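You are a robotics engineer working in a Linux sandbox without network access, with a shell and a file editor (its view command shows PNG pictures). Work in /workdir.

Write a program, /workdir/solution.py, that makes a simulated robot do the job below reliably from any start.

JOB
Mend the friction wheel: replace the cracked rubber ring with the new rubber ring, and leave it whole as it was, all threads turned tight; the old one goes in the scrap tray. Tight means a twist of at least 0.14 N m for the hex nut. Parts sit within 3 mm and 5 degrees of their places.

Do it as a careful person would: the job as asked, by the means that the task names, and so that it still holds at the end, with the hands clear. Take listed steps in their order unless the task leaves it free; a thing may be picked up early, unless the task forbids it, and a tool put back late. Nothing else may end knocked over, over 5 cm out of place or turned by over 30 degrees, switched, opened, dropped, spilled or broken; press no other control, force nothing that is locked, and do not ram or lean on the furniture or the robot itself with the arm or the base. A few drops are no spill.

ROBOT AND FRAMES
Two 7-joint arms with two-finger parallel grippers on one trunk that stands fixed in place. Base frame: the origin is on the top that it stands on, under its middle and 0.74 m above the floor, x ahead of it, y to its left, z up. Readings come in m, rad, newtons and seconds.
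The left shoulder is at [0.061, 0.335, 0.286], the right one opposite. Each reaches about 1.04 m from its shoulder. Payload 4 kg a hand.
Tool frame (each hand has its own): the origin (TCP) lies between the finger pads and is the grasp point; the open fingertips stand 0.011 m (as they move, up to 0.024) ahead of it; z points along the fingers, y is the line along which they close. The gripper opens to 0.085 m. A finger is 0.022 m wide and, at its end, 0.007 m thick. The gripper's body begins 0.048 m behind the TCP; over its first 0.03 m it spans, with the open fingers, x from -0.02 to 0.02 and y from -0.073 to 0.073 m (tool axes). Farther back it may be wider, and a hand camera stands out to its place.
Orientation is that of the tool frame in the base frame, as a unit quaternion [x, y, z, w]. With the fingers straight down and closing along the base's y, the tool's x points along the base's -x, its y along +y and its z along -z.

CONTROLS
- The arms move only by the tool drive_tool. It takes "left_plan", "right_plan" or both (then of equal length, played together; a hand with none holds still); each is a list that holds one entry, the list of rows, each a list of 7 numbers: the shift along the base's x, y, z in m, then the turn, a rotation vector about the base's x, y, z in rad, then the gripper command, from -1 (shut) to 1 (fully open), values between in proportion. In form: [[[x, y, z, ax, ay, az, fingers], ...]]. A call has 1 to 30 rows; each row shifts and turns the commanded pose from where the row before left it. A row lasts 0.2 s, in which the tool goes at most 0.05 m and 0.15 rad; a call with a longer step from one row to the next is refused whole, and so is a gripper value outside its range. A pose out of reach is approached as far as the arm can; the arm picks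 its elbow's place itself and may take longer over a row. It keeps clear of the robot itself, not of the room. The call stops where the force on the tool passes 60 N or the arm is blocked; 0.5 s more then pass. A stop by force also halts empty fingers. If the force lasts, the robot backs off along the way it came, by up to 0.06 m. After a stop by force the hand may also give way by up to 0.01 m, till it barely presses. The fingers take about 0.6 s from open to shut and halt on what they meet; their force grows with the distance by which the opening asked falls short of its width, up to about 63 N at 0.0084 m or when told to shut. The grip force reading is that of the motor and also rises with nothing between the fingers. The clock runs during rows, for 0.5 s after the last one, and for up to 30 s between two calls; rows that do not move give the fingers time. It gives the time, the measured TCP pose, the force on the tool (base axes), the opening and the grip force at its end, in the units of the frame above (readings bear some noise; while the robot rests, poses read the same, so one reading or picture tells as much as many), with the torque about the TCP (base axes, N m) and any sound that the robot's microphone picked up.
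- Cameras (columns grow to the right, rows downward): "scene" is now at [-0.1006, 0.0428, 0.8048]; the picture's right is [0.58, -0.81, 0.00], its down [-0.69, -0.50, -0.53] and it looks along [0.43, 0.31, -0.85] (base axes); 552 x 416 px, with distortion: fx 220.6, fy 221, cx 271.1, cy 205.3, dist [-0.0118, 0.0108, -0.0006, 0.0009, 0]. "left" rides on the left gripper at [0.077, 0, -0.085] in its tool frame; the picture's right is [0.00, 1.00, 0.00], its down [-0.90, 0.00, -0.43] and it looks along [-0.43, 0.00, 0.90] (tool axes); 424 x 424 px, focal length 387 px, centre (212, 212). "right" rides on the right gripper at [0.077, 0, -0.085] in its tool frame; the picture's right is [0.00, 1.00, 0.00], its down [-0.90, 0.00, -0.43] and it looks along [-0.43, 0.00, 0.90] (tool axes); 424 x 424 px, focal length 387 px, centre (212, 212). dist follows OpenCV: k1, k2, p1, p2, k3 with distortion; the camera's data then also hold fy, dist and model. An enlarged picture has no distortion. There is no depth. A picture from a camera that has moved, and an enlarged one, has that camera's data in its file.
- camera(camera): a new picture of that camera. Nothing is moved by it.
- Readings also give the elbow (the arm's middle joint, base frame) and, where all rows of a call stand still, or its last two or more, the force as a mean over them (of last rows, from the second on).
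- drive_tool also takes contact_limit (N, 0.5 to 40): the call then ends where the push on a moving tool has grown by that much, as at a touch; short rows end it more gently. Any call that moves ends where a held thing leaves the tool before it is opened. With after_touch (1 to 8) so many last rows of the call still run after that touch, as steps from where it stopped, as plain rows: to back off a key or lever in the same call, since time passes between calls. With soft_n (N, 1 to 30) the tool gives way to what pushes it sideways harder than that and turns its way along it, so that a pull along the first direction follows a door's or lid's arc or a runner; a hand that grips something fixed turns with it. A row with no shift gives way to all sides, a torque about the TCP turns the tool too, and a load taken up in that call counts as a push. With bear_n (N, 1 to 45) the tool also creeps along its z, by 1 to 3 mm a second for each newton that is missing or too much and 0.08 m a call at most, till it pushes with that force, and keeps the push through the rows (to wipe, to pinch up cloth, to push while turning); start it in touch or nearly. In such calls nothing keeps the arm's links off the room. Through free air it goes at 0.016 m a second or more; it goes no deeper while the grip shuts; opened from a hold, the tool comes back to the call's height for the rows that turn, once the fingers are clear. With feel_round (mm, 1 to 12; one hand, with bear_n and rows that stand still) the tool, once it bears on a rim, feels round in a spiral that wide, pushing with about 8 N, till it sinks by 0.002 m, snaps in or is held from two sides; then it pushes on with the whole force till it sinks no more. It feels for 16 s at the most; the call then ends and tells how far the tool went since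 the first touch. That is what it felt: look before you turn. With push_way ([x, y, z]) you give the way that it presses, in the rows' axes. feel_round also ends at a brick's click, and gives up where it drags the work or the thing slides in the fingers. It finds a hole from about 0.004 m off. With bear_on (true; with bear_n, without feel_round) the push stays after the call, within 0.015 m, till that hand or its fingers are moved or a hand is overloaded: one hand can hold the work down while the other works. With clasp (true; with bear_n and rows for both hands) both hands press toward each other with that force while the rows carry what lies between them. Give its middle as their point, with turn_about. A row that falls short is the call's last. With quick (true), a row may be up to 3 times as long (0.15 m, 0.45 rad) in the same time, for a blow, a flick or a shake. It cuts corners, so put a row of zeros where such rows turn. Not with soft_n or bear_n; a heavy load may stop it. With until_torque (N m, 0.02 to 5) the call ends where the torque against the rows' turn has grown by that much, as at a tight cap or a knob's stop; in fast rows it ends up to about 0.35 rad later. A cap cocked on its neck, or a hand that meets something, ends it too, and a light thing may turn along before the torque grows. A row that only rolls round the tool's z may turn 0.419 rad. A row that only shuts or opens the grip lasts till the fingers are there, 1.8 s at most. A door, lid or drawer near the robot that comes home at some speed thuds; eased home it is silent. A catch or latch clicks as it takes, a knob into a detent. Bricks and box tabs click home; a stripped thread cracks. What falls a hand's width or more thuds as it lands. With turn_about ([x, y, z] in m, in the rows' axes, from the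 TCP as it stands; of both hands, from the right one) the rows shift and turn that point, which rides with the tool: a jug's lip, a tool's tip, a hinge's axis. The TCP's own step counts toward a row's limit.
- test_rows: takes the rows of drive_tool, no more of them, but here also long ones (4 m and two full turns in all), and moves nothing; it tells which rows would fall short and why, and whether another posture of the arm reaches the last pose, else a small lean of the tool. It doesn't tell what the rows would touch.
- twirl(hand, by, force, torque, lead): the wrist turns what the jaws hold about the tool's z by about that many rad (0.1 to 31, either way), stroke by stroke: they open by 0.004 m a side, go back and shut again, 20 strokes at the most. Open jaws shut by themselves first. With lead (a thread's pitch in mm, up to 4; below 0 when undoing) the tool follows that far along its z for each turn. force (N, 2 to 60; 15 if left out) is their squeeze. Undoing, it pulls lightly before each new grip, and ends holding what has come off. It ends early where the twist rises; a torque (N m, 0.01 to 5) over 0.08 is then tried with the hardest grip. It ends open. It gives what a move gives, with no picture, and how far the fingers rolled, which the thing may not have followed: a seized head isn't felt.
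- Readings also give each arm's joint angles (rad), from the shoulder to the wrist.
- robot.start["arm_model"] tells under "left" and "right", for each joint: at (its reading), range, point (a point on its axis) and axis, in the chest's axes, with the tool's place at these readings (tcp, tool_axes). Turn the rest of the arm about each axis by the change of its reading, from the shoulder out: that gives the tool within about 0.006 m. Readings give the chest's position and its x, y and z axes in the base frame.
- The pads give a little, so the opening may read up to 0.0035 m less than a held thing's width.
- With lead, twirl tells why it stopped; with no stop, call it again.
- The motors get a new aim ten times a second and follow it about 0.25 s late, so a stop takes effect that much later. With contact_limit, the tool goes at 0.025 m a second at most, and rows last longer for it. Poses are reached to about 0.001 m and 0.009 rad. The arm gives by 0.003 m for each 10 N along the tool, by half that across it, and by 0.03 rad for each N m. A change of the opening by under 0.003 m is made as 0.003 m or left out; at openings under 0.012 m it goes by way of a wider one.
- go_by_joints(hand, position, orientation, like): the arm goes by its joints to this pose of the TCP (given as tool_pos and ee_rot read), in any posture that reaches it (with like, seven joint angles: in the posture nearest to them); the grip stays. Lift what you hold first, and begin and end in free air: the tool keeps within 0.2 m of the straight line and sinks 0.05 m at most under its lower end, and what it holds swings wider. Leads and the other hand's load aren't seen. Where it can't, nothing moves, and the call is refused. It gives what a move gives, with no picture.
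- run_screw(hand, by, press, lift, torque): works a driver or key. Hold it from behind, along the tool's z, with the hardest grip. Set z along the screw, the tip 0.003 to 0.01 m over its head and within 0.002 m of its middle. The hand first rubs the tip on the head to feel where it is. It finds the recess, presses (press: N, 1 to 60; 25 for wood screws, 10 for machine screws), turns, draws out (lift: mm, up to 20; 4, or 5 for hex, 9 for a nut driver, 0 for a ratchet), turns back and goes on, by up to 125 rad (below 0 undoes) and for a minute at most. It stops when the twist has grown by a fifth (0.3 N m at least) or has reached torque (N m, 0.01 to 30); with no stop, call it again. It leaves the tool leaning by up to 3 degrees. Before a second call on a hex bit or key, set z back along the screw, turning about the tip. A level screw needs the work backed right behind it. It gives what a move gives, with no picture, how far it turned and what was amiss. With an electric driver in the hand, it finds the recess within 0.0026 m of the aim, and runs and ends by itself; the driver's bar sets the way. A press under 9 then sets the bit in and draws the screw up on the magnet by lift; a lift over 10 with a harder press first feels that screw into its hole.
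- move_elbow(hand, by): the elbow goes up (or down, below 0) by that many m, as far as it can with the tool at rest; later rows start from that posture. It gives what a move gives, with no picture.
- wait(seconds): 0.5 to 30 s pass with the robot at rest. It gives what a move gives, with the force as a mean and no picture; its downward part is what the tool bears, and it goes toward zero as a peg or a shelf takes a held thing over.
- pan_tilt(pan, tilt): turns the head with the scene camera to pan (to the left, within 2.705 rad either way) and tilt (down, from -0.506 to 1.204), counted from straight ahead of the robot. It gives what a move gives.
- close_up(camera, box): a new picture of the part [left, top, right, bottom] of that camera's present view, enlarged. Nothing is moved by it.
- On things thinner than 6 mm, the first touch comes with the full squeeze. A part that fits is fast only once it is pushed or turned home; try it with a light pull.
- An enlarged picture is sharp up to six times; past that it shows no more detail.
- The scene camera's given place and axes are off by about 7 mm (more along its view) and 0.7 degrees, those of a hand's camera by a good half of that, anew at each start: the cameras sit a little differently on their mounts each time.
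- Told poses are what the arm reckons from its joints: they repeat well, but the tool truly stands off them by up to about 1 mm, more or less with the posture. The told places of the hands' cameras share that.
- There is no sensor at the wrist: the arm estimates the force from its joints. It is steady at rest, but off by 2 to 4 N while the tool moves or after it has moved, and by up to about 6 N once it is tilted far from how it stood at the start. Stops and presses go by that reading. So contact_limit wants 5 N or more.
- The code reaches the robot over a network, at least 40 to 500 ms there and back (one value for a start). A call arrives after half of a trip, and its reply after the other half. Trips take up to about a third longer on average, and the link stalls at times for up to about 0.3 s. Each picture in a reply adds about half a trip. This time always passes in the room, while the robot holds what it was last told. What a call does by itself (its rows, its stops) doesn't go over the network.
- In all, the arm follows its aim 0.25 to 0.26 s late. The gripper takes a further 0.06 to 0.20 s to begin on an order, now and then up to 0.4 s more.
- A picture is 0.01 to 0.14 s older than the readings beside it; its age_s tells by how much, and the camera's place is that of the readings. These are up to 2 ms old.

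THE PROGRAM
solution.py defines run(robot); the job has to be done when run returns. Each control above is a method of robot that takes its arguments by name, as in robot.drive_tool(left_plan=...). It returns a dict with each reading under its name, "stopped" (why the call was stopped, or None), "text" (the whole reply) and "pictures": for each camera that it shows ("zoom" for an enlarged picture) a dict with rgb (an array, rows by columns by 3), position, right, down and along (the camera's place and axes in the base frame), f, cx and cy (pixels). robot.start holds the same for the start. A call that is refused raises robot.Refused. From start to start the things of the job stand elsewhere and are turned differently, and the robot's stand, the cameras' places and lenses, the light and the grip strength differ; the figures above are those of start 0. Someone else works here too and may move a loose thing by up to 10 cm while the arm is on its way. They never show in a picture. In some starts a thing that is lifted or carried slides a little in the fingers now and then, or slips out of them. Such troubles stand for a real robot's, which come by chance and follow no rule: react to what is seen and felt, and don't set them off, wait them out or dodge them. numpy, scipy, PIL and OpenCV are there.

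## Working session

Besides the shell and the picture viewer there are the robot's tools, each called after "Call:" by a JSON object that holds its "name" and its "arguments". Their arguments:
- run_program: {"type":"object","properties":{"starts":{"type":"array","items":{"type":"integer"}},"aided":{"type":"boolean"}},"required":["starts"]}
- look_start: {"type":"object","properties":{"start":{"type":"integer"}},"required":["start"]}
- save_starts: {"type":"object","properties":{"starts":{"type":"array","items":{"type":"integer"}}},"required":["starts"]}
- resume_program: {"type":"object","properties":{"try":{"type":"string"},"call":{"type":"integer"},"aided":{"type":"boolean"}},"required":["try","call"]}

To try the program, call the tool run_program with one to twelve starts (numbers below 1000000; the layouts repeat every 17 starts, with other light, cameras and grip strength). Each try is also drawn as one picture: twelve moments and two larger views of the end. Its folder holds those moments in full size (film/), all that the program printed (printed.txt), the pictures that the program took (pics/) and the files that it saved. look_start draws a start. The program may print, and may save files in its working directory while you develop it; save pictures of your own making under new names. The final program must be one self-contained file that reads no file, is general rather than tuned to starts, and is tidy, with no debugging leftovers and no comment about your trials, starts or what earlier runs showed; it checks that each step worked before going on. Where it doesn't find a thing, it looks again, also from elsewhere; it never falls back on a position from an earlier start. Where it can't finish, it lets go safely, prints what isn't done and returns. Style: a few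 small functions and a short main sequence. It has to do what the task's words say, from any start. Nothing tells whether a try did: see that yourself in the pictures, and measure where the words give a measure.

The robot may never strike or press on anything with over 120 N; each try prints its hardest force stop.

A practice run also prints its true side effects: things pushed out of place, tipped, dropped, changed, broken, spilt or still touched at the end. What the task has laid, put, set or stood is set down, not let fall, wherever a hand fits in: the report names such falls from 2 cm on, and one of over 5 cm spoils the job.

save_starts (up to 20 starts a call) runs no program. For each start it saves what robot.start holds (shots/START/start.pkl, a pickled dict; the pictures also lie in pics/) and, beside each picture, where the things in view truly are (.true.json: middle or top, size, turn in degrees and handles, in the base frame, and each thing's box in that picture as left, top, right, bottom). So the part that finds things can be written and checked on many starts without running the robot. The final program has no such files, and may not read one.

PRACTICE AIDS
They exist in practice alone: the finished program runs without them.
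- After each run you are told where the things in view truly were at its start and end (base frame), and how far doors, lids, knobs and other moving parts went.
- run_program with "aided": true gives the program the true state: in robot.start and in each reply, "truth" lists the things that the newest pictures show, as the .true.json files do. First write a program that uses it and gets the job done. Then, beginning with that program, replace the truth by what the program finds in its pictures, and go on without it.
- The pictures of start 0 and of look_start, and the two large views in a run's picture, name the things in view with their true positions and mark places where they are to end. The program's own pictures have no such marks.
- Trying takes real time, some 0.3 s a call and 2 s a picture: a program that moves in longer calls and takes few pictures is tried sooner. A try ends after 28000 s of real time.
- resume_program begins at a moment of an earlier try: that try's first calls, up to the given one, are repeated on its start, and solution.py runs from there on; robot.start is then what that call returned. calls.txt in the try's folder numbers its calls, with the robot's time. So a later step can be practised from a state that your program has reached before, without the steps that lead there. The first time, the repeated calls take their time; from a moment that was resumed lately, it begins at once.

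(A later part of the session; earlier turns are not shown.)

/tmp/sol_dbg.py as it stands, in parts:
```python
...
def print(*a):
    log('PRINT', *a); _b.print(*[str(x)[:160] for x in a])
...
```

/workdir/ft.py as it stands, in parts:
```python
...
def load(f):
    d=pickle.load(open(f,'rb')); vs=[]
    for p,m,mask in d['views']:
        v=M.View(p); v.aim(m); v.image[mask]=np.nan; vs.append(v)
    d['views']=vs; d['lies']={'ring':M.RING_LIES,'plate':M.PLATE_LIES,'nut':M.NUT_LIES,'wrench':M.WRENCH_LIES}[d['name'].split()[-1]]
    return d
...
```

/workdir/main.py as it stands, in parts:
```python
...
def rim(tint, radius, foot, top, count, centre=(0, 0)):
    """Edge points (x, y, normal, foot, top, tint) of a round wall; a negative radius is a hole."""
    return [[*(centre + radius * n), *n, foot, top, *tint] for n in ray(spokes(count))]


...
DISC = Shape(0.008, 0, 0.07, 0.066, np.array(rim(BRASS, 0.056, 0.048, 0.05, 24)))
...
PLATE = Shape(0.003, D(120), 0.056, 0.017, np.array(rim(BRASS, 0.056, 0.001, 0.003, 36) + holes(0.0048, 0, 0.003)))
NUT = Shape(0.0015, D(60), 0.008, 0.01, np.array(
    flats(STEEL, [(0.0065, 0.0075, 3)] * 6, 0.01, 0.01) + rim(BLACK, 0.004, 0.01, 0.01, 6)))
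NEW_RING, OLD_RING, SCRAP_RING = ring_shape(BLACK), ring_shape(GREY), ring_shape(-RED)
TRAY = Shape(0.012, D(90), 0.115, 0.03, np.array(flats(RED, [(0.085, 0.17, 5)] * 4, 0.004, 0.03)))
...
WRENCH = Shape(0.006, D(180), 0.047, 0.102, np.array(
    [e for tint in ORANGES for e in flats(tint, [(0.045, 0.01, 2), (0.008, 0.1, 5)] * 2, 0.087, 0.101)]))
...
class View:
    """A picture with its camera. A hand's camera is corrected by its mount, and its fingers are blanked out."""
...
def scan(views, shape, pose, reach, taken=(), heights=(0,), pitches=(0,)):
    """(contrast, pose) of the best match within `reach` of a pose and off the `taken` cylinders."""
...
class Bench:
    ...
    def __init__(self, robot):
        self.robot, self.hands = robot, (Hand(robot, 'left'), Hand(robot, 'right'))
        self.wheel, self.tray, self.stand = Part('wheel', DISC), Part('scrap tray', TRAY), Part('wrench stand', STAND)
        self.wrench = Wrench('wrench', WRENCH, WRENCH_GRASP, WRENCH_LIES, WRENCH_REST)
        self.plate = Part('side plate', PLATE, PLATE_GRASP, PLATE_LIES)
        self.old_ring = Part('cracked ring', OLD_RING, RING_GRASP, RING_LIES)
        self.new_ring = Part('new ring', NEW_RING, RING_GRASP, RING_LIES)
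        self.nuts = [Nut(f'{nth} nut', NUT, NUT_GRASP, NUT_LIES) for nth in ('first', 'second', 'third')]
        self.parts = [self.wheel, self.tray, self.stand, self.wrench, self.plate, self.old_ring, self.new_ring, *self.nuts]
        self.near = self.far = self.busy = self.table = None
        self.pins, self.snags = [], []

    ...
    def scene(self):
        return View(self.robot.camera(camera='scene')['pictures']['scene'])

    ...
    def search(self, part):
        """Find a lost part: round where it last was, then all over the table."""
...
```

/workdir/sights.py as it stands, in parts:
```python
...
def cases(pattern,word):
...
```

View /tmp/m.png

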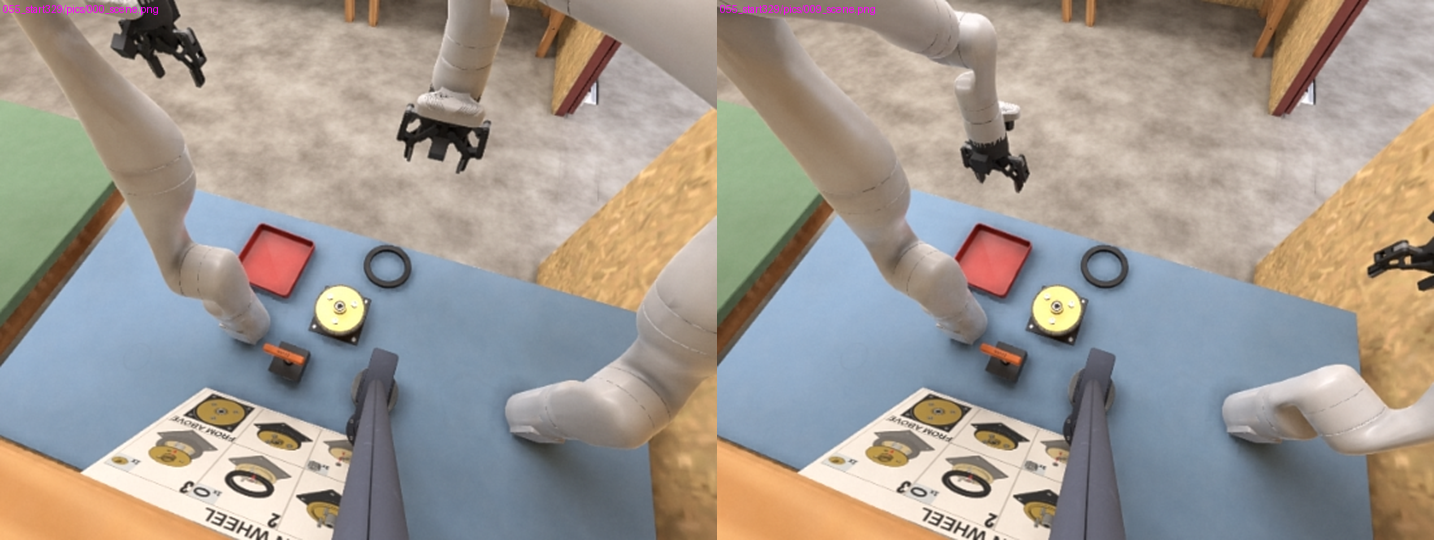

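```bash
cd /workdir && ls shots | wc -l && ls shots | tr '\n' ' ' && cat > dtest.py <<'E'
import sys,glob,json,re,numpy as np
from PIL import Image
import main as M
from main import *
W={0:(0.2,0.28),6:(0.15,0.13),10:(0.15,0.07),13:(0.15,0.07)}
for k in (1,7,15): W[k]=(0.2,-0.27)
for k in (2,3,5,8,9,11): W[k]=(0.2,-0.32)
for k in (4,12,14,16): W[k]=(0.2,-0.22)
def pv(f):
    p={k:np.array(v) if isinstance(v,list) else v for k,v in json.load(open(f[:-4]+'.json')).items()}; p['rgb']=np.array(Image.open(f).convert('RGB')); return View(p)
files={}
for f in glob.glob('shots/*/pics/*scene.png'): files[int(f.split('/')[1])]=f
for f in sorted(glob.glob('runs/*/pics/000_scene.png'),reverse=True): files[int(re.search(r'start(\d+)',f).group(1))]=f
if __name__=='__main__':
  def disc(t): return DISC._replace(edges=np.array(rim(np.array([*t,0,0]),0.056,0.048,0.05,24)))
  V={'old':disc((0,2,-2)),'b':disc((0,2.4,-2)),'c':disc((0,3,-2.5)),'d':disc((0,2.8,-2))}
  res={k:[] for k in V}
  for s,f in sorted(files.items()):
    v=pv(f); w=W[s%17]
    for k,sh in V.items():
        t=scan([v],sh,np.r_[w,0,0,0],0.03)[0]; o=scan([v],sh,np.array([0.18,0,0,0,0]),0.8,[(*w,0.04,0)])
        res[k].append((s,t,o[0]))
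  for k,r in res.items():
    print(k,'lowest true',[(s,round(t,2)) for s,t,o in sorted(r,key=lambda x:x[1])[:8]],'highest false',[(s,round(o,2)) for s,t,o in sorted(r,key=lambda x:-x[2])[:5]])
E
time python3 dtest.py
```

```text
17
0 1 10 11 12 13 14 15 16 2 3 4 5 6 7 8 9 old lowest true [(74, np.float64(0.46)), (329, np.float64(0.49)), (312, np.float64(0.53)), (323, np.float64(0.53)), (306, np.float64(0.61)), (23, np.float64(0.63)), (17, np.float64(0.64)), (6, np.float64(0.66))] highest false [(27, np.float64(0.56)), (10, np.float64(0.54)), (44, np.float64(0.54)), (316, np.float64(0.52)), (333, np.float64(0.51))]
b lowest true [(329, np.float64(0.67)), (323, np.float64(0.68)), (74, np.float64(0.7)), (312, np.float64(0.74)), (306, np.float64(0.75)), (23, np.float64(0.77)), (17, np.float64(0.78)), (6, np.float64(0.8))] highest false [(302, np.float64(0.44)), (336, np.float64(0.44)), (13, np.float64(0.44)), (27, np.float64(0.43)), (30, np.float64(0.43))]
c lowest true [(329, np.float64(0.76)), (323, np.float64(0.78)), (74, np.float64(0.79)), (312, np.float64(0.83)), (306, np.float64(0.83)), (23, np.float64(0.86)), (17, np.float64(0.86)), (317, np.float64(0.87))] highest false [(13, np.float64(0.51)), (302, np.float64(0.51)), (27, np.float64(0.51)), (336, np.float64(0.51)), (333, np.float64(0.5))]
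d lowest true [(323, np.float64(0.79)), (329, np.float64(0.79)), (74, np.float64(0.83)), (306, np.float64(0.84)), (317, np.float64(0.85)), (19, np.float64(0.85)), (312, np.float64(0.85)), (3, np.float64(0.85))] highest false [(30, np.float64(0.47)), (302, np.float64(0.47)), (333, np.float64(0.46)), (316, np.float64(0.46)), (13, np.float64(0.46))]
real	0m13.956s
user	0m23.278s
sys	0m2.886s
```

```bash
cd /workdir && python3 -c "
import json;print(json.load(open('shots/0/pics/000_scene.true.json')))" | cut -c1-1500; cat sights.py | head -50
```

```text
{'time_s': 0.0, 'things': [{'name': 'new rubber ring', 'centre': [0.259, 0.083, 0.007], 'size': [0.126, 0.126, 0.014], 'yaw': 17.0, 'tilt': 0, 'foot_top_z': [0.0, 0.014], 'handles': [[0.312, 0.099, 0.007], [0.243, 0.135, 0.007], [0.207, 0.067, 0.007]], 'box': [303, 232, 337, 265]}, {'name': 'side plate', 'centre': [0.2, 0.28, 0.056], 'size': [0.112, 0.112, 0.017], 'yaw': 90.0, 'tilt': 0, 'foot_top_z': [0.047, 0.064], 'box': [253, 214, 283, 241]}, {'name': 'cracked rubber ring', 'centre': [0.2, 0.28, 0.04], 'size': [0.126, 0.126, 0.014], 'yaw': 90.0, 'tilt': 0, 'foot_top_z': [0.033, 0.047], 'handles': [[0.2, 0.335, 0.04], [0.145, 0.28, 0.04], [0.2, 0.225, 0.04]], 'box': [251, 214, 285, 245]}, {'name': 'scrap tray', 'centre': [0.24, 0.617, 0.015], 'size': [0.17, 0.17, 0.03], 'yaw': 74.0, 'tilt': 0, 'foot_top_z': [0.0, 0.03], 'box': [187, 176, 238, 197]}, {'name': 'wrench stand', 'centre': [0.073, 0.467, 0.019], 'size': [0.07, 0.07, 0.038], 'yaw': 85.0, 'tilt': 0, 'foot_top_z': [0.0, 0.038], 'box': [197, 222, 214, 243]}]}
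import re,glob,json,numpy as np,cv2,main as M
from PIL import Image
np.set_printoptions(precision=4,suppress=True,linewidth=200)
class H:
    def __init__(s,mount,pic,w):
        s.mount=mount; s.w=w
        r,d,a=[np.array(pic[k]) for k in('right','down','along')]
        y=r; z=-0.43*d+0.9*a; z/=np.linalg.norm(z); x=np.cross(y,z)
        R=M.Rot.from_matrix(np.c_[x,y,z]); s.q=R.as_quat(); s.p=np.array(pic['position'])-R.apply([0.077,0,-0.085])
    def read(s,k): return {'gripper_width':s.w,'tool_pos':s.p,'ee_rot':s.q}[k]
def cases(pattern,word):
    for d in sorted(glob.glob('runs/'+pattern)):
        pics=[f for f in sorted(glob.glob(d+'/pics/*.png'),key=lambda f:int(f.split('/')[-1].split('_')[0])) if '/000_' not in f]
        k=-1;mounts={};w={'left':.085,'right':.085}
        try: lines=open(d+'/log.txt').read().split('\n')
        except: continue
        for l in lines:
            m=re.search(r'#\d+ drive (\w) .* w(0\.\d+)',l)
            if m: w['left' if m[1]=='l' else 'right']=float(m[2])
            m=re.match(r'<< calibrate\s+(\w+).*\[(.*)\]\s*$',l)
            if m: mounts[m[1]]=np.array(m[2].split(),float)/1000
            if re.search(r'#\d+ camera',l): k+=1
            m=re.match(r'<< sight\s+(.*?)\s+(?:[\d.]+\s+)?-> (True|False)(?: \[(.*)\])?',l)
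            if m and word in m[1] and 0<=k<len(pics):
                f=pics[k]; side=f[:-4].split('_')[-1]
                if side=='scene': continue
                j=json.load(open(f[:-4]+'.json')); p={a:(np.array(v) if isinstance(v,list) else v) for a,v in j.items()}; p['rgb']=np.array(Image.open(f).convert('RGB'))
                yield f,M.View(p,H(mounts.get(side,np.zeros(6)),p,w[side])),(np.array(m[3].split(),float) if m[3] else None)
```

```bash
cd /workdir && cat > dtest2.py <<'E'
from dtest import *
T={}
for k in range(17):
    for f in glob.glob(f'shots/{k}/pics/*.true.json'):
        for t in json.load(open(f))['things']: T[k,t['name']]=t
for name,sh,z,key in (('scrap tray',TRAY,0,'scrap tray'),('ring',NEW_RING,0,'new rubber ring'),('wrench',WRENCH,0.006,'wrench stand')):
    res=[]
    for s,f in sorted(files.items()):
        t=T.get((s%17,key))
        if not t: continue
        v=pv(f); w=t['centre'][:2]
        a=scan([v],sh,np.r_[w,z,0,0],0.03)[0]; o=scan([v],sh,np.array([0.18,0,z,0,0]),0.8,[(*w,0.05,0)])
        res.append((s,round(float(a),2),round(float(o[0]),2),np.round(o[1][:2],2).tolist()))
    print(name,len(res),'lowest true',[(s,s%17,t) for s,t,o,_ in sorted(res,key=lambda x:x[1])[:24]],'\n   highest false',[(s,s%17,t,o,p) for s,t,o,p in sorted(res,key=lambda x:-x[2])[:8]])
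E
time python3 dtest2.py
```

```text
scrap tray 74 lowest true [(51, 0, 0.32), (0, 0, 0.36), (306, 0, 0.38), (323, 0, 0.38), (17, 0, 0.45), (34, 0, 0.49), (23, 6, 0.79), (74, 6, 0.8), (6, 6, 0.81), (57, 6, 0.82), (40, 6, 0.84), (312, 6, 0.84), (329, 6, 0.84), (91, 6, 0.85), (46, 12, 0.91), (303, 14, 0.91), (11, 11, 0.92), (18, 1, 0.92), (131, 12, 0.92), (301, 12, 0.92), (305, 16, 0.92), (332, 9, 0.92), (12, 12, 0.93), (14, 14, 0.93)] 
   highest false [(33, 16, 0.95, 0.45, [0.23, 0.05]), (305, 16, 0.92, 0.45, [0.23, 0.04]), (322, 16, 0.93, 0.45, [0.23, 0.05]), (57, 6, 0.82, 0.44, [0.23, 0.29]), (16, 16, 0.93, 0.43, [0.23, 0.04]), (23, 6, 0.79, 0.43, [0.24, 0.29]), (37, 3, 0.94, 0.43, [0.23, -0.03]), (300, 11, 0.96, 0.43, [0.26, -0.1])]
ring 93 lowest true [(300, 11, 0.16), (22, 5, 0.2), (28, 11, 0.2), (3, 3, 0.21), (326, 3, 0.21), (309, 3, 0.23), (317, 11, 0.23), (20, 3, 0.24), (11, 11, 0.25), (18, 1, 0.25), (19, 2, 0.25), (36, 2, 0.25), (37, 3, 0.25), (334, 11, 0.31), (5, 5, 0.36), (307, 1, 0.42), (1, 1, 0.43), (35, 1, 0.45), (21, 4, 0.49), (38, 4, 0.5), (308, 2, 0.5), (325, 2, 0.5), (4, 4, 0.53), (327, 4, 0.54)] 
   highest false [(316, 10, 0.86, 0.5, [0.42, -0.06]), (30, 13, 0.86, 0.45, [0.41, 0.15]), (333, 10, 0.86, 0.44, [0.41, -0.05]), (302, 13, 0.85, 0.41, [0.41, 0.13]), (8, 8, 0.8, 0.39, [0.18, -0.31]), (319, 13, 0.87, 0.38, [0.42, 0.13]), (13, 13, 0.86, 0.36, [0.41, 0.14]), (312, 6, 0.8, 0.36, [0.27, 0.38])]
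wrench 17 lowest true [(306, 0, 0.12), (0, 0, 0.14), (17, 0, 0.14), (323, 0, 0.14), (51, 0, 0.16), (34, 0, 0.18), (47, 13, 0.67), (319, 13, 0.72), (13, 13, 0.73), (30, 13, 0.73), (302, 13, 0.73), (336, 13, 0.73), (27, 10, 0.74), (10, 10, 0.75), (44, 10, 0.76), (316, 10, 0.76), (333, 10, 0.78)] 
   highest false [(333, 10, 0.78, 0.51, [0.02, -0.22]), (34, 0, 0.18, 0.48, [0.19, 0.63]), (44, 10, 0.76, 0.47, [0.03, -0.24]), (13, 13, 0.73, 0.45, [0.19, -0.58]), (51, 0, 0.16, 0.45, [0.26, 0.51]), (316, 10, 0.76, 0.45, [0.07, -0.22]), (302, 13, 0.73, 0.43, [0.18, -0.6]), (10, 10, 0.75, 0.42, [0.09, -0.22])]
real	0m29.025s
user	0m46.157s
sys	0m4.251s
```

```bash
cd /workdir && cat > dtest3.py <<'E'
from sights import *
from main import *
import sys
for word,sh in (('nut',NUT),('plate',PLATE),('new ring',NEW_RING),('tray',TRAY),('wrench',WRENCH)):
    res=[]
    for pat in ('040_*','041_*','055_*'):
        for f,v,pose in cases(pat,word):
            if pose is None: continue
            a=scan([v],sh,pose,0.01)[0]
            o=scan([v],sh,pose,0.13,[(*pose[:2],0.007+0.5*sh.radius,0)])
            res.append((round(float(a),2),round(float(o[0]),2),f[5:].replace('/pics','').replace('start','')[:-4]))
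    print(word,len(res),'\n  lowest',sorted(res)[:6],'\n  highest other',sorted(res,key=lambda r:-r[1])[:6],flush=True)
E
time python3 dtest3.py
```

```text
nut 217 
  lowest [(0.7, 0.41, '040_303/472_left'), (0.7, 0.7, '041_322/422_left'), (0.71, 0.8, '040_303/369_left'), (0.71, 0.87, '055_326/429_left'), (0.72, 0.36, '040_303/208_left'), (0.73, 0.74, '040_303/457_left')] 
  highest other [(0.95, 0.97, '040_300/287_left'), (0.95, 0.97, '041_314/265_left'), (0.94, 0.97, '041_317/341_left'), (0.94, 0.97, '055_330/349_left'), (0.84, 0.96, '040_304/349_left'), (0.94, 0.96, '040_306/265_right')]
plate 73 
  lowest [(0.5, 0.22, '041_321/461_left'), (0.68, 0.35, '041_321/383_left'), (0.76, 0.35, '041_317/428_left'), (0.76, 0.39, '055_325/487_left'), (0.77, 0.29, '040_303/430_left'), (0.77, 0.41, '055_328/405_left')] 
  highest other [(0.91, 0.44, '040_300/484_left'), (0.93, 0.44, '040_307/359_left'), (0.86, 0.44, '040_308/442_left'), (0.86, 0.44, '041_314/357_left'), (0.94, 0.44, '055_336/348_right'), (0.91, 0.43, '040_300/378_left')]
new ring 84 
  lowest [(0.0, 0.16, '041_319/044_left'), (0.0, 0.16, '055_336/044_left'), (0.0, 0.17, '040_302/043_left'), (0.0, 0.29, '040_312/048_left'), (0.07, 0.08, '055_328/037_right'), (0.24, 0.21, '055_333/044_left')] 
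  highest other [(0.86, 0.44, '041_314/387_left'), (0.81, 0.39, '040_309/044_right'), (0.8, 0.37, '055_326/042_right'), (0.6, 0.33, '041_318/037_right'), (0.54, 0.33, '055_331/037_right'), (0.82, 0.32, '041_322/376_left')]
tray 70 
  lowest [(0.0, 0.0, '040_301/038_right'), (0.0, 0.0, '040_303/037_right'), (0.0, 0.0, '040_304/038_right'), (0.0, 0.0, '040_305/037_right'), (0.0, 0.0, '040_309/039_right'), (0.0, 0.0, '041_313/037_right')] 
  highest other [(0.97, 0.52, '041_321/386_left'), (0.98, 0.51, '040_306/366_left'), (0.98, 0.5, '040_307/365_right'), (0.97, 0.5, '041_317/358_right'), (0.98, 0.5, '041_323/372_left'), (0.98, 0.5, '041_324/367_right')]
wrench 123 
  lowest [(0.0, 0.11, '055_333/044_left'), (0.0, 0.17, '041_316/043_left'), (0.0, 0.19, '040_305/037_right'), (0.0, 0.24, '041_322/036_right'), (0.0, 0.31, '040_300/038_right'), (0.0, 0.31, '041_317/037_right')] 
  highest other [(0.9, 0.76, '040_307/043_right'), (0.89, 0.75, '055_334/047_right'), (0.82, 0.74, '041_321/044_right'), (0.91, 0.74, '055_325/091_right'), (0.91, 0.74, '055_335/041_right'), (0.9, 0.73, '055_325/087_right')]
real	1m44.264s
user	3m0.980s
sys	0m16.394s
```

```bash
cd /workdir && for r in 055_start333 055_start336; do echo == $r; grep -B14 -A12 "grip on the third nut failed" runs/$r/log.txt | cut -c1-185 | head -64; done
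```

```text
== 055_start333
   #407 drive r t=1052 tip [0.1327 0.1    0.0576] y90 l-0 w0.0128 g22 F [-1  0  2] q [ 0.9  0.7 -0.7 -0.4] contact_limit=7 stopped in row 3 (right hand): the force on the tool changed b
   #408 drive r t=1053 tip [0.1327 0.1    0.0576] y90 l-0 w0.0128 g21 F [-1  0  2] q [ 0.9  0.7 -0.7 -0.4]  
<< attach second nut right 0.0009 -> True
   #409 drive r t=1056 tip [0.1323 0.0991 0.1112] y90 l-0 w0.0244 g0 F [-1  0  0] q [ 0.9  0.6 -0.8 -0.4]  
<< release  right -> None
<< bring  second nut    -> None
>> bring  third nut    t=1056
<< choose_grip  right third nut  -> (0.5236 0.0000 [0.2787 0.079  0.    ] y30 l0)
>> take  right third nut 0.5236 0.0000 [0.2787 0.079  0.    ] y30 l0 t=1056
   #412 drive r t=1060 tip [0.2784 0.0792 0.0914] y29 l-0 w0.0244 g0 F [-1  1  1] q [ 0.7  0.7 -0.5 -0.9]  
   #413 camera right
<< sight  third nut  -> True [ 0.2783  0.0786  0.     -0.0188  0.    ]
   #414 drive r t=1066 tip [ 0.2785  0.0788 -0.0011] y29 l-0 w0.0244 g0 F [-1 -1  2] q [ 0.8  0.8 -0.4 -1. ] contact_limit=7 
   #415 drive r t=1068 tip [ 0.2786  0.0789 -0.0009] y29 l-0 w0.0088 g0 F [-1 -1  2] q [ 0.8  0.8 -0.4 -1. ]  
PRINT Trying again: the grip on the third nut failed
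>> recover  third nut t=1068
   #416 drive r t=1071 tip [0.2787 0.0785 0.0512] y29 l-0 w0.0168 g0 F [-2 -1  0] q [ 0.8  0.7 -0.5 -1. ]  
<< recover  third nut -> None
>> search  third nut t=1071
   #418 drive r t=1074 tip [0.2777 0.0787 0.1535] y2 l0 w0.0168 g0 F [-1  0  1] q [ 0.8  0.5 -0.4 -1.3]  
   #419 camera right
   #421 drive r t=1079 tip [0.2781 0.079  0.153 ] y102 l0 w0.0168 g0 F [-1  0  0] q [ 0.5  0.7 -0.9  0.2]  
   #422 camera right
FALLEN 1 third nut lie0 far 0.47 [ 0.2787 -0.0024  0.0008] [-2.  0.] 10s []
FALLEN 2 third nut lie1 far 0.51 [ 0.2055  0.0118 -0.001 ] [-89.   0.] 15s []
   #424 drive r t=1110 tip [0.2285 0.015  0.0921] y8 l25 w0.0168 g0 F [0 0 1] q [ 0.5  0.7 -0.5 -0.9]  
   #425 camera right
--
   #461 camera right
   #463 drive r t=1241 tip [0.1985 0.118  0.091 ] y114 l0 w0.0168 g0 F [-1  0  0] q [ 0.7  0.8 -0.9  0.1]  
   #464 camera right
FALLEN 15 third nut lie0 close 0.40 [ 0.2002  0.1193 -0.0012] [33.  0.] 0s []
FALLEN 16 third nut lie1 close 0.64 [0.1991 0.1181 0.0009] [-33.   0.] 0s []
<< search  third nut -> None
<< spots third nut ['right', 'right'] 6 [0.26 0.04 0.  ]
<< choose_grip  right third nut  -> (0.0000 -0.6109 [0.1991 0.1181 0.0009] y-33 l20)
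>> take  right third nut 0.0000 -0.6109 [0.1991 0.1181 0.0009] y-33 l20 t=1241
   #467 drive r t=1249 tip [0.206  0.1138 0.0907] y-33 l20 w0.0236 g0 F [1 0 0] q [ 0.7  0.6 -0.4 -1.5]  
   #468 drive r t=1253 tip [0.1992 0.1186 0.0502] y-32 l20 w0.0236 g0 F [1 0 2] q [ 0.7  0.7 -0.4 -1.5] contact_limit=7 stopped in row 13 (right hand): the force on the tool changed by 
   #469 drive r t=1254 tip [0.1991 0.1187 0.0535] y-32 l20 w0.0236 g0 F [ 1  0 -1] q [ 0.7  0.7 -0.4 -1.5]  
   #470 drive r t=1256 tip [0.1994 0.1182 0.05  ] y-33 l20 w0.0236 g0 F [0 0 0] q [ 0.7  0.7 -0.4 -1.5] contact_limit=7 stopped in row 5 (right hand): the force on the tool changed by a
   #471 drive r t=1257 tip [0.1991 0.1183 0.0537] y-33 l20 w0.0236 g0 F [ 0 -1  0] q [ 0.7  0.7 -0.4 -1.5]  
PRINT Trying again: the grip on the third nut failed
>> recover  third nut t=1257
   #472 drive r t=1259 tip [0.2052 0.1134 0.1023] y-33 l20 w0.0316 g0 F [ 0 -1 -1] q [ 0.7  0.6 -0.4 -1.5]  
<< recover  third nut -> None
>> search  third nut t=1259
   #474 drive r t=1263 tip [0.1991 0.1178 0.1527] y33 l0 w0.0316 g0 F [ 0 -1  1] q [ 0.9  0.6 -0.5 -1. ]  
   #475 camera right
   #477 drive r t=1268 tip [0.1996 0.1177 0.1546] y113 l0 w0.0316 g0 F [-2  0  0] q [ 0.7  0.7 -0.9  0.2]  
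   #478 camera right
FALLEN 17 third nut lie0 far 0.46 [0.2755 0.0046 0.0105] [25.  0.] 10s []
FALLEN 18 third nut lie1 far 0.61 [0.1991 0.118  0.0007] [-33.   0.] 18s []
   #480 drive r t=1300 tip [0.2181 0.1308 0.0907] y33 l25 w0.0316 g0 F [-2 -1  2] q [ 0.8  1.  -0.5 -0.7]  
   #481 camera right
== 055_start336
   #385 drive r t=946 tip [0.1329 0.098  0.0571] y90 l-0 w0.0128 g23 F [ 2 -1  1] q [ 1.   0.7 -0.7 -0.4] contact_limit=7 stopped in row 4 (right hand): the force on the tool changed by
   #386 drive r t=947 tip [0.1329 0.0979 0.0571] y90 l-0 w0.0128 g23 F [ 2 -1  1] q [ 1.   0.7 -0.7 -0.4]  
<< attach second nut right -0.0001 -> True
   #387 drive r t=950 tip [0.1326 0.0977 0.1089] y90 l-0 w0.0244 g0 F [ 0 -2  0] q [ 0.9  0.6 -0.7 -0.3]  
<< release  right -> None
<< bring  second nut    -> None
>> bring  third nut    t=950
<< choose_grip  right third nut  -> (0.5236 0.0000 [0.2605 0.1789 0.    ] y60 l0)
>> take  right third nut 0.5236 0.0000 [0.2605 0.1789 0.    ] y60 l0 t=950
   #390 drive r t=953 tip [0.261  0.1788 0.0908] y60 l0 w0.0244 g0 F [ 0 -1  2] q [ 0.9  0.8 -0.5 -0.5]  
   #391 camera right
<< sight  third nut  -> True [0.2603 0.1789 0.     0.5282 0.    ]
   #392 drive r t=958 tip [0.2606 0.179  0.0005] y60 l0 w0.0244 g0 F [ 1 -2  1] q [ 0.9  0.9 -0.5 -0.5] contact_limit=7 
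   #393 drive r t=960 tip [0.2605 0.179  0.0004] y60 l0 w0.0088 g0 F [ 1 -2  1] q [ 0.9  0.9 -0.5 -0.5]  
PRINT Trying again: the grip on the third nut failed
>> recover  third nut t=960
   #394 drive r t=962 tip [0.26   0.1792 0.0533] y60 l0 w0.0168 g0 F [-2 -1  1] q [ 0.9  0.9 -0.5 -0.5]  
<< recover  third nut -> None
>> search  third nut t=962
   #396 drive r t=964 tip [0.2602 0.1786 0.1527] y29 l-0 w0.0168 g0 F [0 0 2] q [ 1.   0.7 -0.4 -0.9]  
   #397 camera right
   #399 drive r t=968 tip [0.2607 0.1784 0.1535] y109 l0 w0.0168 g0 F [-1 -1  0] q [ 0.8  0.8 -0.8  0.3]  
   #400 camera right
FALLEN 1 third nut lie0 far 0.43 [0.3541 0.1631 0.0166] [16.  0.] 8s []
FALLEN 2 third nut lie1 far 0.58 [0.3601 0.1654 0.0277] [22.  0.] 16s []
   #402 drive r t=997 tip [0.3595 0.166  0.0818] y-1 l0 w0.0168 g0 F [ 0 -1  2] q [ 0.9  0.8 -0.3 -1.2]  
   #403 camera right
```

```bash
cd /workdir && for r in 055_start331 055_start325; do echo == $r; grep -B9 -A12 "PRINT Trying" runs/$r/log.txt | cut -c1-185 | head -40; done; grep -h "PRINT Trying" runs/040_*/log.txt runs/041_*/log.txt -H | cut -c1-130
```

```text
== 055_start331
   #327 drive l t=886 tip [ 0.316  -0.338   0.0908] y13 l0 w0.0332 g0 F [-1 -1  1] q [ 1.2  1.3  0.4 -1.4]  
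   #328 camera left
<< sight  new ring  -> True [ 0.3225 -0.415   0.      0.4519  0.    ]
<< take  left new ring -1.5708 0.0000 [ 0.3287 -0.3912  0.    ] y13 l0 -> False
   test: fall short: row 2, 3, 4 (row 2: joint 4 at its end (1 is at the shoulder); short by 0.008 m and 0.559 rad; another posture of the 
   test: fall short: row 2, 3, 4, 5 (row 2: joint 4 at its end (1 is at the shoulder); short by 0.009 m and 0.506 rad; another posture of t
<< choose_grip  left new ring  -> (-1.5708 0.1745 [ 0.3225 -0.415   0.    ] y86 l10)
>> take  left new ring -1.5708 0.1745 [ 0.3225 -0.415   0.    ] y86 l10 t=886
   #333 drive l t=890 tip [ 0.2984 -0.3616  0.0905] y39 l3 w0.0332 g0 F [-1  2  2] q [ 1.2  1.4  0.6 -1.9]  
PRINT Trying again: the left arm stopped: out of reach
>> recover  new ring t=890
   #334 drive l t=892 tip [ 0.2979 -0.3601  0.0905] y39 l4 w0.0413 g0 F [ 0 -1  0] q [ 1.2  1.4  0.6 -1.9]  
<< recover  new ring -> None
>> search  new ring t=892
   #336 drive l t=894 tip [ 0.3632 -0.3459  0.1917] y59 l25 w0.0413 g0 F [-2  1  1] q [ 1.1  1.   0.5 -1.8]  
   #337 camera left
>> park  left t=894
   #338 drive l t=902 tip [0.3511 0.3341 0.1686] y0 l-0 w0.0848 g0 F [-2  1  1] q [0.6 0.1 0.7 0.1]  
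<< park  left -> None
   #340 drive r t=906 tip [ 0.3229 -0.4145  0.2084] y-77 l-0 w0.0853 g0 F [ 1 -1 -2] q [-0.1  0.   0.2 -1. ]  
   #341 camera right
   #343 drive r t=911 tip [ 0.3227 -0.4147  0.208 ] y43 l-0 w0.0853 g0 F [ 1  0 -2] q [-0.1  0.   0.2  1.1]  
== 055_start325
>> take  right new ring -1.5708 0.3491 [ 0.2442 -0.5272  0.    ] y-85 l20 t=1065
   #381 drive r t=1068 tip [ 0.2988 -0.5225  0.0483] y-84 l20 w0.0333 g0 F [-1 -2  1] q [-0.6  0.6  0.5 -0.1]  
   #382 camera right
<< sight  new ring  -> True [ 0.2442 -0.5271  0.      0.8999  0.    ]
   #383 drive r t=1072 tip [ 0.2442 -0.5266  0.0001] y-85 l20 w0.0333 g0 F [ 0 -1  2] q [-0.6  0.7  0.4 -0. ] contact_limit=7 
   #384 drive r t=1074 tip [ 0.2444 -0.5266  0.0002] y-85 l20 w0.0157 g47 F [ 0 -1  2] q [-0.6  0.7  0.4 -0. ]  
   #385 drive r t=1076 tip [ 0.2438 -0.5272  0.0303] y-85 l20 w0.0157 g47 F [-1 -1  0] q [-0.6  0.6  0.4 -0.1] contact_limit=20 
<< take  right new ring -1.5708 0.3491 [ 0.2442 -0.5272  0.    ] y-85 l20 -> True
   #387 drive r t=1078 tip [ 0.2403 -0.5103  0.0915] y-77 l19 w0.0084 g0 F [-2 -1  1] q [-0.5  0.5  0.5 -0.1]  stopped in row 4 (right hand): the held thing left the tool; the comma
PRINT Trying again: the right arm stopped: stopped in row 4 (right hand): the held thing left the tool; the commanded pose is now the measured one
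>> recover  new ring t=1078
   #388 drive r t=1080 tip [ 0.2934 -0.4979  0.1506] y-77 l19 w0.0165 g0 F [-1 -1  0] q [-0.4  0.4  0.5 -0.2]  
<< recover  new ring -> None
>> search  new ring t=1080
>> park  right t=1080
   #389 drive r t=1084 tip [ 0.1585 -0.6816  0.1698] y0 l-0 w0.0851 g0 F [0 0 1] q [-1.   0.3  0.4  1.4]  
<< park  right -> None
>> park  left t=1084
<< park  left -> None
   #391 drive r t=1088 tip [ 0.245  -0.5595  0.2017] y-84 l15 w0.0851 g0 F [-1 -2  1] q [-0.6  0.3  0.6 -0.2]  
   #392 camera right
   #394 drive r t=1093 tip [ 0.2891 -0.5139  0.2023] y-4 l15 w0.0851 g0 F [-2 -1  1] q [-0.4  0.3  0.2  0.5]  
runs/040_start300/log.txt:PRINT Trying again: the grip on the first nut failed
runs/040_start308/log.txt:PRINT Trying again: the grip on the side plate failed
runs/041_start313/log.txt:PRINT Trying again: the grip on the second nut failed
runs/041_start315/log.txt:PRINT Trying again: the grip on the second nut failed
runs/041_start318/log.txt:PRINT Trying again: the right arm stopped: stopped in row 8 (right hand): the held thing left the tool; 
runs/041_start321/log.txt:PRINT Trying again: the left arm stopped: stopped in row 1 (left hand): the held thing left the tool; th
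```

```bash
cd /workdir && for r in 055_start333 055_start336 041_start313 041_start315 040_start300; do echo == $r; awk '/grip on the .* nut failed/{f=1} f' runs/$r/log.txt | grep -E "FALLEN|sight|>> (take|find|search)|PRINT" | cut -c1-130 | awk '{print} />> take.*nut/{n++} n>=2{exit}' | head -42; done
```

```text
== 055_start333
PRINT Trying again: the grip on the third nut failed
>> search  third nut t=1071
FALLEN 1 third nut lie0 far 0.47 [ 0.2787 -0.0024  0.0008] [-2.  0.] 10s []
FALLEN 2 third nut lie1 far 0.51 [ 0.2055  0.0118 -0.001 ] [-89.   0.] 15s []
FALLEN 3 third nut lie0 close 0.35 [0.204  0.0167 0.0047] [23.  0.] 0s []
FALLEN 4 third nut lie1 close 0.53 [ 0.2054  0.0105 -0.    ] [0. 0.] 0s []
FALLEN 5 third nut lie0 far 0.30 [0.3822 0.0483 0.0559] [-21.   0.] 6s []
FALLEN 6 third nut lie1 far 0.56 [0.4021 0.0996 0.0686] [-87.   0.] 9s []
FALLEN 7 third nut lie0 close 0.28 [0.4009 0.0998 0.0136] [14.  0.] 0s []
FALLEN 8 third nut lie1 close 0.43 [0.4061 0.1067 0.034 ] [-3.  0.] 0s []
FALLEN 9 third nut lie0 far 0.33 [0.3838 0.1149 0.0634] [27.  0.] 8s []
FALLEN 10 third nut lie1 far 0.55 [0.3708 0.1748 0.0685] [-91.   0.] 13s []
FALLEN 11 third nut lie0 close 0.31 [0.3824 0.1809 0.0574] [3. 0.] 0s []
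FALLEN 12 third nut lie1 close 0.47 [0.3847 0.1762 0.0728] [-70.   0.] 0s []
FALLEN 13 third nut lie0 far 0.40 [ 0.199   0.1177 -0.0035] [2. 0.] 9s []
FALLEN 14 third nut lie1 far 0.64 [0.1986 0.118  0.0009] [-46.   0.] 16s []
FALLEN 15 third nut lie0 close 0.40 [ 0.2002  0.1193 -0.0012] [33.  0.] 0s []
FALLEN 16 third nut lie1 close 0.64 [0.1991 0.1181 0.0009] [-33.   0.] 0s []
>> take  right third nut 0.0000 -0.6109 [0.1991 0.1181 0.0009] y-33 l20 t=1241
PRINT Trying again: the grip on the third nut failed
>> search  third nut t=1259
FALLEN 17 third nut lie0 far 0.46 [0.2755 0.0046 0.0105] [25.  0.] 10s []
FALLEN 18 third nut lie1 far 0.61 [0.1991 0.118  0.0007] [-33.   0.] 18s []
FALLEN 19 third nut lie0 close 0.35 [ 0.2     0.1196 -0.0013] [-48.   0.] 0s []
FALLEN 20 third nut lie1 close 0.61 [0.1992 0.1185 0.0015] [-46.   0.] 0s []
FALLEN 21 third nut lie0 far 0.40 [ 0.2796 -0.0008  0.004 ] [-1.  0.] 9s []
FALLEN 22 third nut lie1 far 0.51 [0.3964 0.2049 0.0716] [83.  0.] 18s []
FALLEN 23 third nut lie0 far 0.35 [0.1625 0.1577 0.0738] [-26.   0.] 10s []
FALLEN 24 third nut lie1 far 0.36 [0.1418 0.1251 0.0382] [-0.  0.] 17s []
FALLEN 25 third nut lie0 far 0.34 [ 0.2044  0.127  -0.0022] [-28.   0.] 9s []
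FALLEN 26 third nut lie1 far 0.44 [0.1276 0.1179 0.0338] [17.  0.] 15s []
FALLEN 27 third nut lie0 far 0.39 [ 0.0991  0.1178 -0.0016] [-57.   0.] 9s []
FALLEN 28 third nut lie1 far 0.57 [0.0992 0.1182 0.0004] [79.  0.] 16s []
FALLEN 29 third nut lie0 close 0.37 [ 0.0985  0.1175 -0.0033] [31.  0.] 0s []
FALLEN 30 third nut lie1 close 0.57 [0.0991 0.1182 0.0002] [50.  0.] 0s []
FALLEN 31 third nut lie0 far 0.32 [0.2    0.0228 0.0295] [41.  0.] 9s []
FALLEN 32 third nut lie1 far 0.52 [0.1006 0.015  0.0168] [2. 0.] 16s []
FALLEN 33 third nut lie0 close 0.32 [0.0932 0.0256 0.0226] [-15.   0.] 0s []
FALLEN 34 third nut lie1 close 0.54 [ 0.0912  0.0115 -0.0013] [87.  0.] 0s []
FALLEN 35 third nut lie0 far 0.75 [ 0.2791 -0.0025 -0.0008] [-5.  0.] 9s []
FALLEN 36 third nut lie1 far 0.65 [ 0.2795 -0.0014  0.0032] [64.  0.] 15s []
FALLEN 37 third nut lie0 close 0.84 [ 0.2789 -0.0022  0.0009] [-1.  0.] 0s []
== 055_start336
PRINT Trying again: the grip on the third nut failed
>> search  third nut t=962
FALLEN 1 third nut lie0 far 0.43 [0.3541 0.1631 0.0166] [16.  0.] 8s []
FALLEN 2 third nut lie1 far 0.58 [0.3601 0.1654 0.0277] [22.  0.] 16s []
FALLEN 3 third nut lie0 close 0.33 [0.355  0.158  0.0053] [37.  0.] 0s []
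FALLEN 4 third nut lie1 close 0.52 [0.3605 0.1643 0.0231] [-97.   0.] 0s []
FALLEN 5 third nut lie0 far 0.73 [0.3043 0.1092 0.0015] [-27.   0.] 6s []
FALLEN 6 third nut lie1 far 0.48 [0.3048 0.1106 0.006 ] [61.  0.] 12s []
FALLEN 7 third nut lie0 close 0.86 [ 0.3035  0.1088 -0.0005] [-28.   0.] 0s []
FALLEN 8 third nut lie1 close 0.67 [0.3048 0.1096 0.003 ] [34.  0.] 0s []
>> take  right third nut 0.5236 0.0000 [ 0.3035  0.1088 -0.0005] y62 l0 t=1041
<< sight  third nut  -> True [0.2019 0.1797 0.     0.5164 0.    ]
>> take  right third nut 0.5236 0.0000 [0.2019 0.1797 0.    ] y60 l0 t=1066
== 041_start313
PRINT Trying again: the grip on the second nut failed
>> search  second nut t=935
FALLEN 1 second nut lie0 far 0.68 [ 0.2242 -0.1433 -0.0012] [-36.   0.] 12s []
FALLEN 2 second nut lie1 far 0.55 [ 0.2171 -0.2392  0.0442] [-74.   0.] 20s []
FALLEN 3 second nut lie0 close 0.82 [ 0.2241 -0.1449  0.0007] [-28.   0.] 0s []
FALLEN 4 second nut lie1 close 0.67 [ 0.224  -0.1466  0.0042] [-93.   0.] 0s []
>> take  left second nut 0.5236 0 [ 0.2241 -0.1449  0.0007] y-58 l0 t=979
<< sight  second nut  -> True [ 0.3    -0.2205  0.     -3.1497  0.    ]
>> take  left second nut 0.5236 0 [ 0.3    -0.2205  0.    ] y-150 l0 t=1005
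== 041_start315
PRINT Trying again: the grip on the second nut failed
>> search  second nut t=984
FALLEN 1 second nut lie0 far 0.78 [ 0.3119 -0.1837  0.0031] [-4.  0.] 11s []
FALLEN 2 second nut lie1 far 0.61 [ 0.3113 -0.185   0.0059] [66.  0.] 20s []
FALLEN 3 second nut lie0 close 0.81 [ 0.3124 -0.1832  0.0001] [-3.  0.] 0s []
FALLEN 4 second nut lie1 close 0.64 [ 0.3132 -0.1849  0.0039] [-66.   0.] 0s []
>> take  left second nut 0.5236 0 [ 0.3124 -0.1832  0.0001] y-93 l0 t=1027
<< sight  second nut  -> True [ 0.3001 -0.2607  0.     -3.1417  0.    ]
>> take  left second nut 0.5236 0 [ 0.3001 -0.2607  0.    ] y-150 l0 t=1050
== 040_start300
PRINT Trying again: the grip on the first nut failed
>> search  first nut t=1103
FALLEN 3 first nut lie0 far 0.38 [0.0718 0.0248 0.0085] [-30.   0.] 11s []
FALLEN 4 first nut lie1 far 0.43 [ 0.221  -0.0249 -0.0011] [-94.   0.] 17s []
FALLEN 5 first nut lie0 far 0.34 [ 0.2864 -0.0423  0.0684] [-15.   0.] 10s []
FALLEN 6 first nut lie1 far 0.44 [ 0.2596 -0.059   0.0126] [-33.   0.] 17s []
FALLEN 7 first nut lie0 far 0.20 [0.1559 0.0468 0.0618] [-4.  0.] 10s []
FALLEN 8 first nut lie1 far 0.31 [0.1326 0.0425 0.0452] [-75.   0.] 19s []
FALLEN 9 first nut lie0 far 0.36 [0.0851 0.0282 0.0252] [35.  0.] 11s []
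FALLEN 10 first nut lie1 far 0.42 [0.087  0.028  0.0302] [-34.   0.] 17s []
PRINT No view from there: the left arm stopped: out of reach
FALLEN 11 first nut lie0 far 0.79 [0.0697 0.0269 0.0007] [-29.   0.] 10s []
FALLEN 12 first nut lie1 far 0.64 [0.0685 0.0262 0.0044] [29.  0.] 16s []
FALLEN 13 first nut lie0 close 0.74 [0.0698 0.0269 0.0007] [29.  0.] 0s []
FALLEN 14 first nut lie1 close 0.63 [0.0702 0.0256 0.0041] [-72.   0.] 0s []
>> take  left first nut 0.5236 0 [0.0698 0.0269 0.0007] y-1 l0 t=1287
<< sight  first nut  -> True [ 0.1611  0.0206  0.     -2.0991  0.    ]
>> take  left first nut 0.5236 0 [0.1611 0.0206 0.    ] y-90 l0 t=1311
```

```bash
cd /workdir && grep -H "nut lie1 close" runs/03[3-9]*/log.txt | grep -E ", (8[0-9]|9[0-9])\)\]" | cut -c6-170 | tail -40
```

```text
033_start23/log.txt:FALLEN 4 third nut lie1 close 0.54 [0.095  0.0727 0.0048] [-89.   0.] 0s [([0.153, 0.03, 0.007], -151.0, 90)]
033_start23/log.txt:FALLEN 16 third nut lie1 close 0.51 [0.0954 0.1758 0.0057] [-96.   0.] 0s [([0.153, 0.03, 0.007], -151.0, 90)]
033_start23/log.txt:FALLEN 20 third nut lie1 close 0.53 [0.0949 0.0728 0.0044] [-91.   0.] 0s [([0.153, 0.03, 0.007], -151.0, 90)]
033_start23/log.txt:FALLEN 28 third nut lie1 close 0.26 [0.03   0.2    0.0728] [-92.   0.] 0s [([0.153, 0.03, 0.007], -151.0, 90)]
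033_start23/log.txt:FALLEN 40 third nut lie1 close 0.27 [0.0301 0.2002 0.0724] [-93.   0.] 0s [([0.153, 0.03, 0.007], -151.0, 90)]
033_start23/log.txt:FALLEN 66 third nut lie1 close 0.27 [0.0387 0.2145 0.0547] [-2.  0.] 0s [([0.153, 0.03, 0.007], -151.0, 90)]
033_start23/log.txt:FALLEN 82 third nut lie1 close 0.35 [0.0013 0.2058 0.0508] [83.  0.] 0s [([0.153, 0.03, 0.007], -151.0, 90)]
033_start23/log.txt:FALLEN 86 third nut lie1 close 0.42 [0.1948 0.0833 0.0495] [45.  0.] 0s [([0.153, 0.03, 0.007], -151.0, 90)]
036_start47/log.txt:FALLEN 4 second nut lie1 close 0.85 [0.2468 0.1766 0.0068] [19.  0.] 0s [([0.246, 0.176, 0.007], -70.0, 90)]
```

```bash
cd /workdir && cat fv.py | head -30; python3 fv.py 055_start333:1 055_start333:14 055_start333:16 055_start336:1 2>&1 | tail -3; ls runs/055_start333/*.pkl | head -30
```

```text
import sys,numpy as np,cv2,ft,main as M
from PIL import Image
rows=[]
for f in sys.argv[1:]:
    r,n=f.split(':'); d=ft.load(f'runs/{r}/fallen_{n}.pkl'); found=[];lab=f
    for lie in d['lies']:
        s,p,_=M.locate_fallen(d['views'],lie,d['point'],d.get('reach',0.11),d['taken']); found.append((lie.shape,p)); lab+=f' {s:.2f}'
        print(f,round(s,2),p[:3],np.degrees(p[3:]).round())
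    t=min(d['truth'],key=lambda t:M.gap(t['centre'],d['point'])) if d['truth'] else None
    if t: print('   truth',t['centre'],t['yaw'],t['tilt'])
    rows.append(ft.draw(d['views'],found,lab,(np.array(t['centre']),60) if t and 'nut' in d['name'] else None))
while len(rows)%2: rows.append(rows[0]*0)
Image.fromarray(np.vstack([np.hstack(rows[i:i+2]) for i in range(0,len(rows),2)])).save('/tmp/m.png')
    d=pickle.load(open(f,'rb')); vs=[]
                  ~~~~^^^^^^^^
FileNotFoundError: [Errno 2] No such file or directory: 'runs/055_start333/fallen_14.pkl'
runs/055_start333/fallen_1.pkl
runs/055_start333/fallen_11.pkl
runs/055_start333/fallen_13.pkl
runs/055_start333/fallen_15.pkl
runs/055_start333/fallen_17.pkl
runs/055_start333/fallen_19.pkl
runs/055_start333/fallen_21.pkl
runs/055_start333/fallen_23.pkl
runs/055_start333/fallen_25.pkl
runs/055_start333/fallen_27.pkl
runs/055_start333/fallen_29.pkl
runs/055_start333/fallen_3.pkl
runs/055_start333/fallen_31.pkl
runs/055_start333/fallen_33.pkl
runs/055_start333/fallen_35.pkl
runs/055_start333/fallen_37.pkl
runs/055_start333/fallen_5.pkl
runs/055_start333/fallen_7.pkl
runs/055_start333/fallen_9.pkl
runs/055_start333/table.pkl
```

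```bash
cd /workdir && cat ft.py | head -30; python3 fv.py 055_start333:1 055_start333:15 055_start336:1 040_start300:3 2>&1 | tail -9
```

```text
import json,sys,time,pickle,numpy as np,cv2
from PIL import Image
import main as M
np.set_printoptions(precision=4,suppress=True,linewidth=200)
def fromfile(f):
    j=json.load(open(f[:-4]+'.json')); p={k:(np.array(v) if isinstance(v,list) else v) for k,v in j.items()}; p['rgb']=np.array(Image.open(f).convert('RGB'))
    return M.View(p)
def load(f):
    d=pickle.load(open(f,'rb')); vs=[]
    for p,m,mask in d['views']:
        v=M.View(p); v.aim(m); v.image[mask]=np.nan; vs.append(v)
    d['views']=vs; d['lies']={'ring':M.RING_LIES,'plate':M.PLATE_LIES,'nut':M.NUT_LIES,'wrench':M.WRENCH_LIES}[d['name'].split()[-1]]
    return d
def draw(views,found,label='',crop=None):
    ims=[]
    for v in views:
        im=cv2.resize(v.picture['rgb'].astype(np.uint8),None,fx=2,fy=2,interpolation=cv2.INTER_CUBIC)
        for (shape,pose),col in zip(found,[(255,0,255),(0,255,0),(255,255,0)]):
            for x,y in (v.project(M.outline(v,shape,pose)[0])+0.25)*2: cv2.circle(im,(int(x),int(y)),1 if crop else 3,col,-1)
        if crop:
            c=(v.project(crop[0])*2).astype(int); h=crop[1]; im=np.pad(im,((2000,2000),(2000,2000),(0,0)))[max(c[1]+2000-h,0):c[1]+2000+h,max(c[0]+2000-h,0):c[0]+2000+h]
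        im=cv2.resize(im,(330,330),interpolation=cv2.INTER_AREA) if im.size else np.zeros((330,330,3),np.uint8); ims.append(im)
    im=np.hstack(ims); cv2.putText(im,label,(3,14),0,0.45,(255,255,0),1); return im
if __name__=='__main__':
    P='runs/027_start44/pics/'
    vs=[fromfile(P+f) for f in ('107_left.png','111_left.png')]
    for lie in M.WRENCH_LIES:
        t=time.time(); print(M.locate_fallen(vs,lie,np.array([0.225,0.047]),[]),time.time()-t)
    P='runs/026_start34/pics/'
    vs=[fromfile(P+f) for f in ('357_left.png','392_left.png')]
055_start333:1 -0.17 [ 0.2787 -0.0024  0.0008] [-2.  0.]
055_start333:1 -0.13 [ 0.2055  0.0118 -0.001 ] [-89.   0.]
055_start333:15 -0.24 [ 0.2002  0.1193 -0.0012] [33.  0.]
055_start333:15 0.0 [0.1991 0.1181 0.0009] [-33.   0.]
055_start336:1 -0.21 [0.3541 0.1631 0.0166] [16.  0.]
055_start336:1 -0.06 [0.3601 0.1654 0.0277] [22.  0.]
040_start300:3 -0.26 [0.0718 0.0248 0.0085] [-30.   0.]
040_start300:3 -0.21 [ 0.221  -0.0249 -0.0011] [-94.   0.]
```

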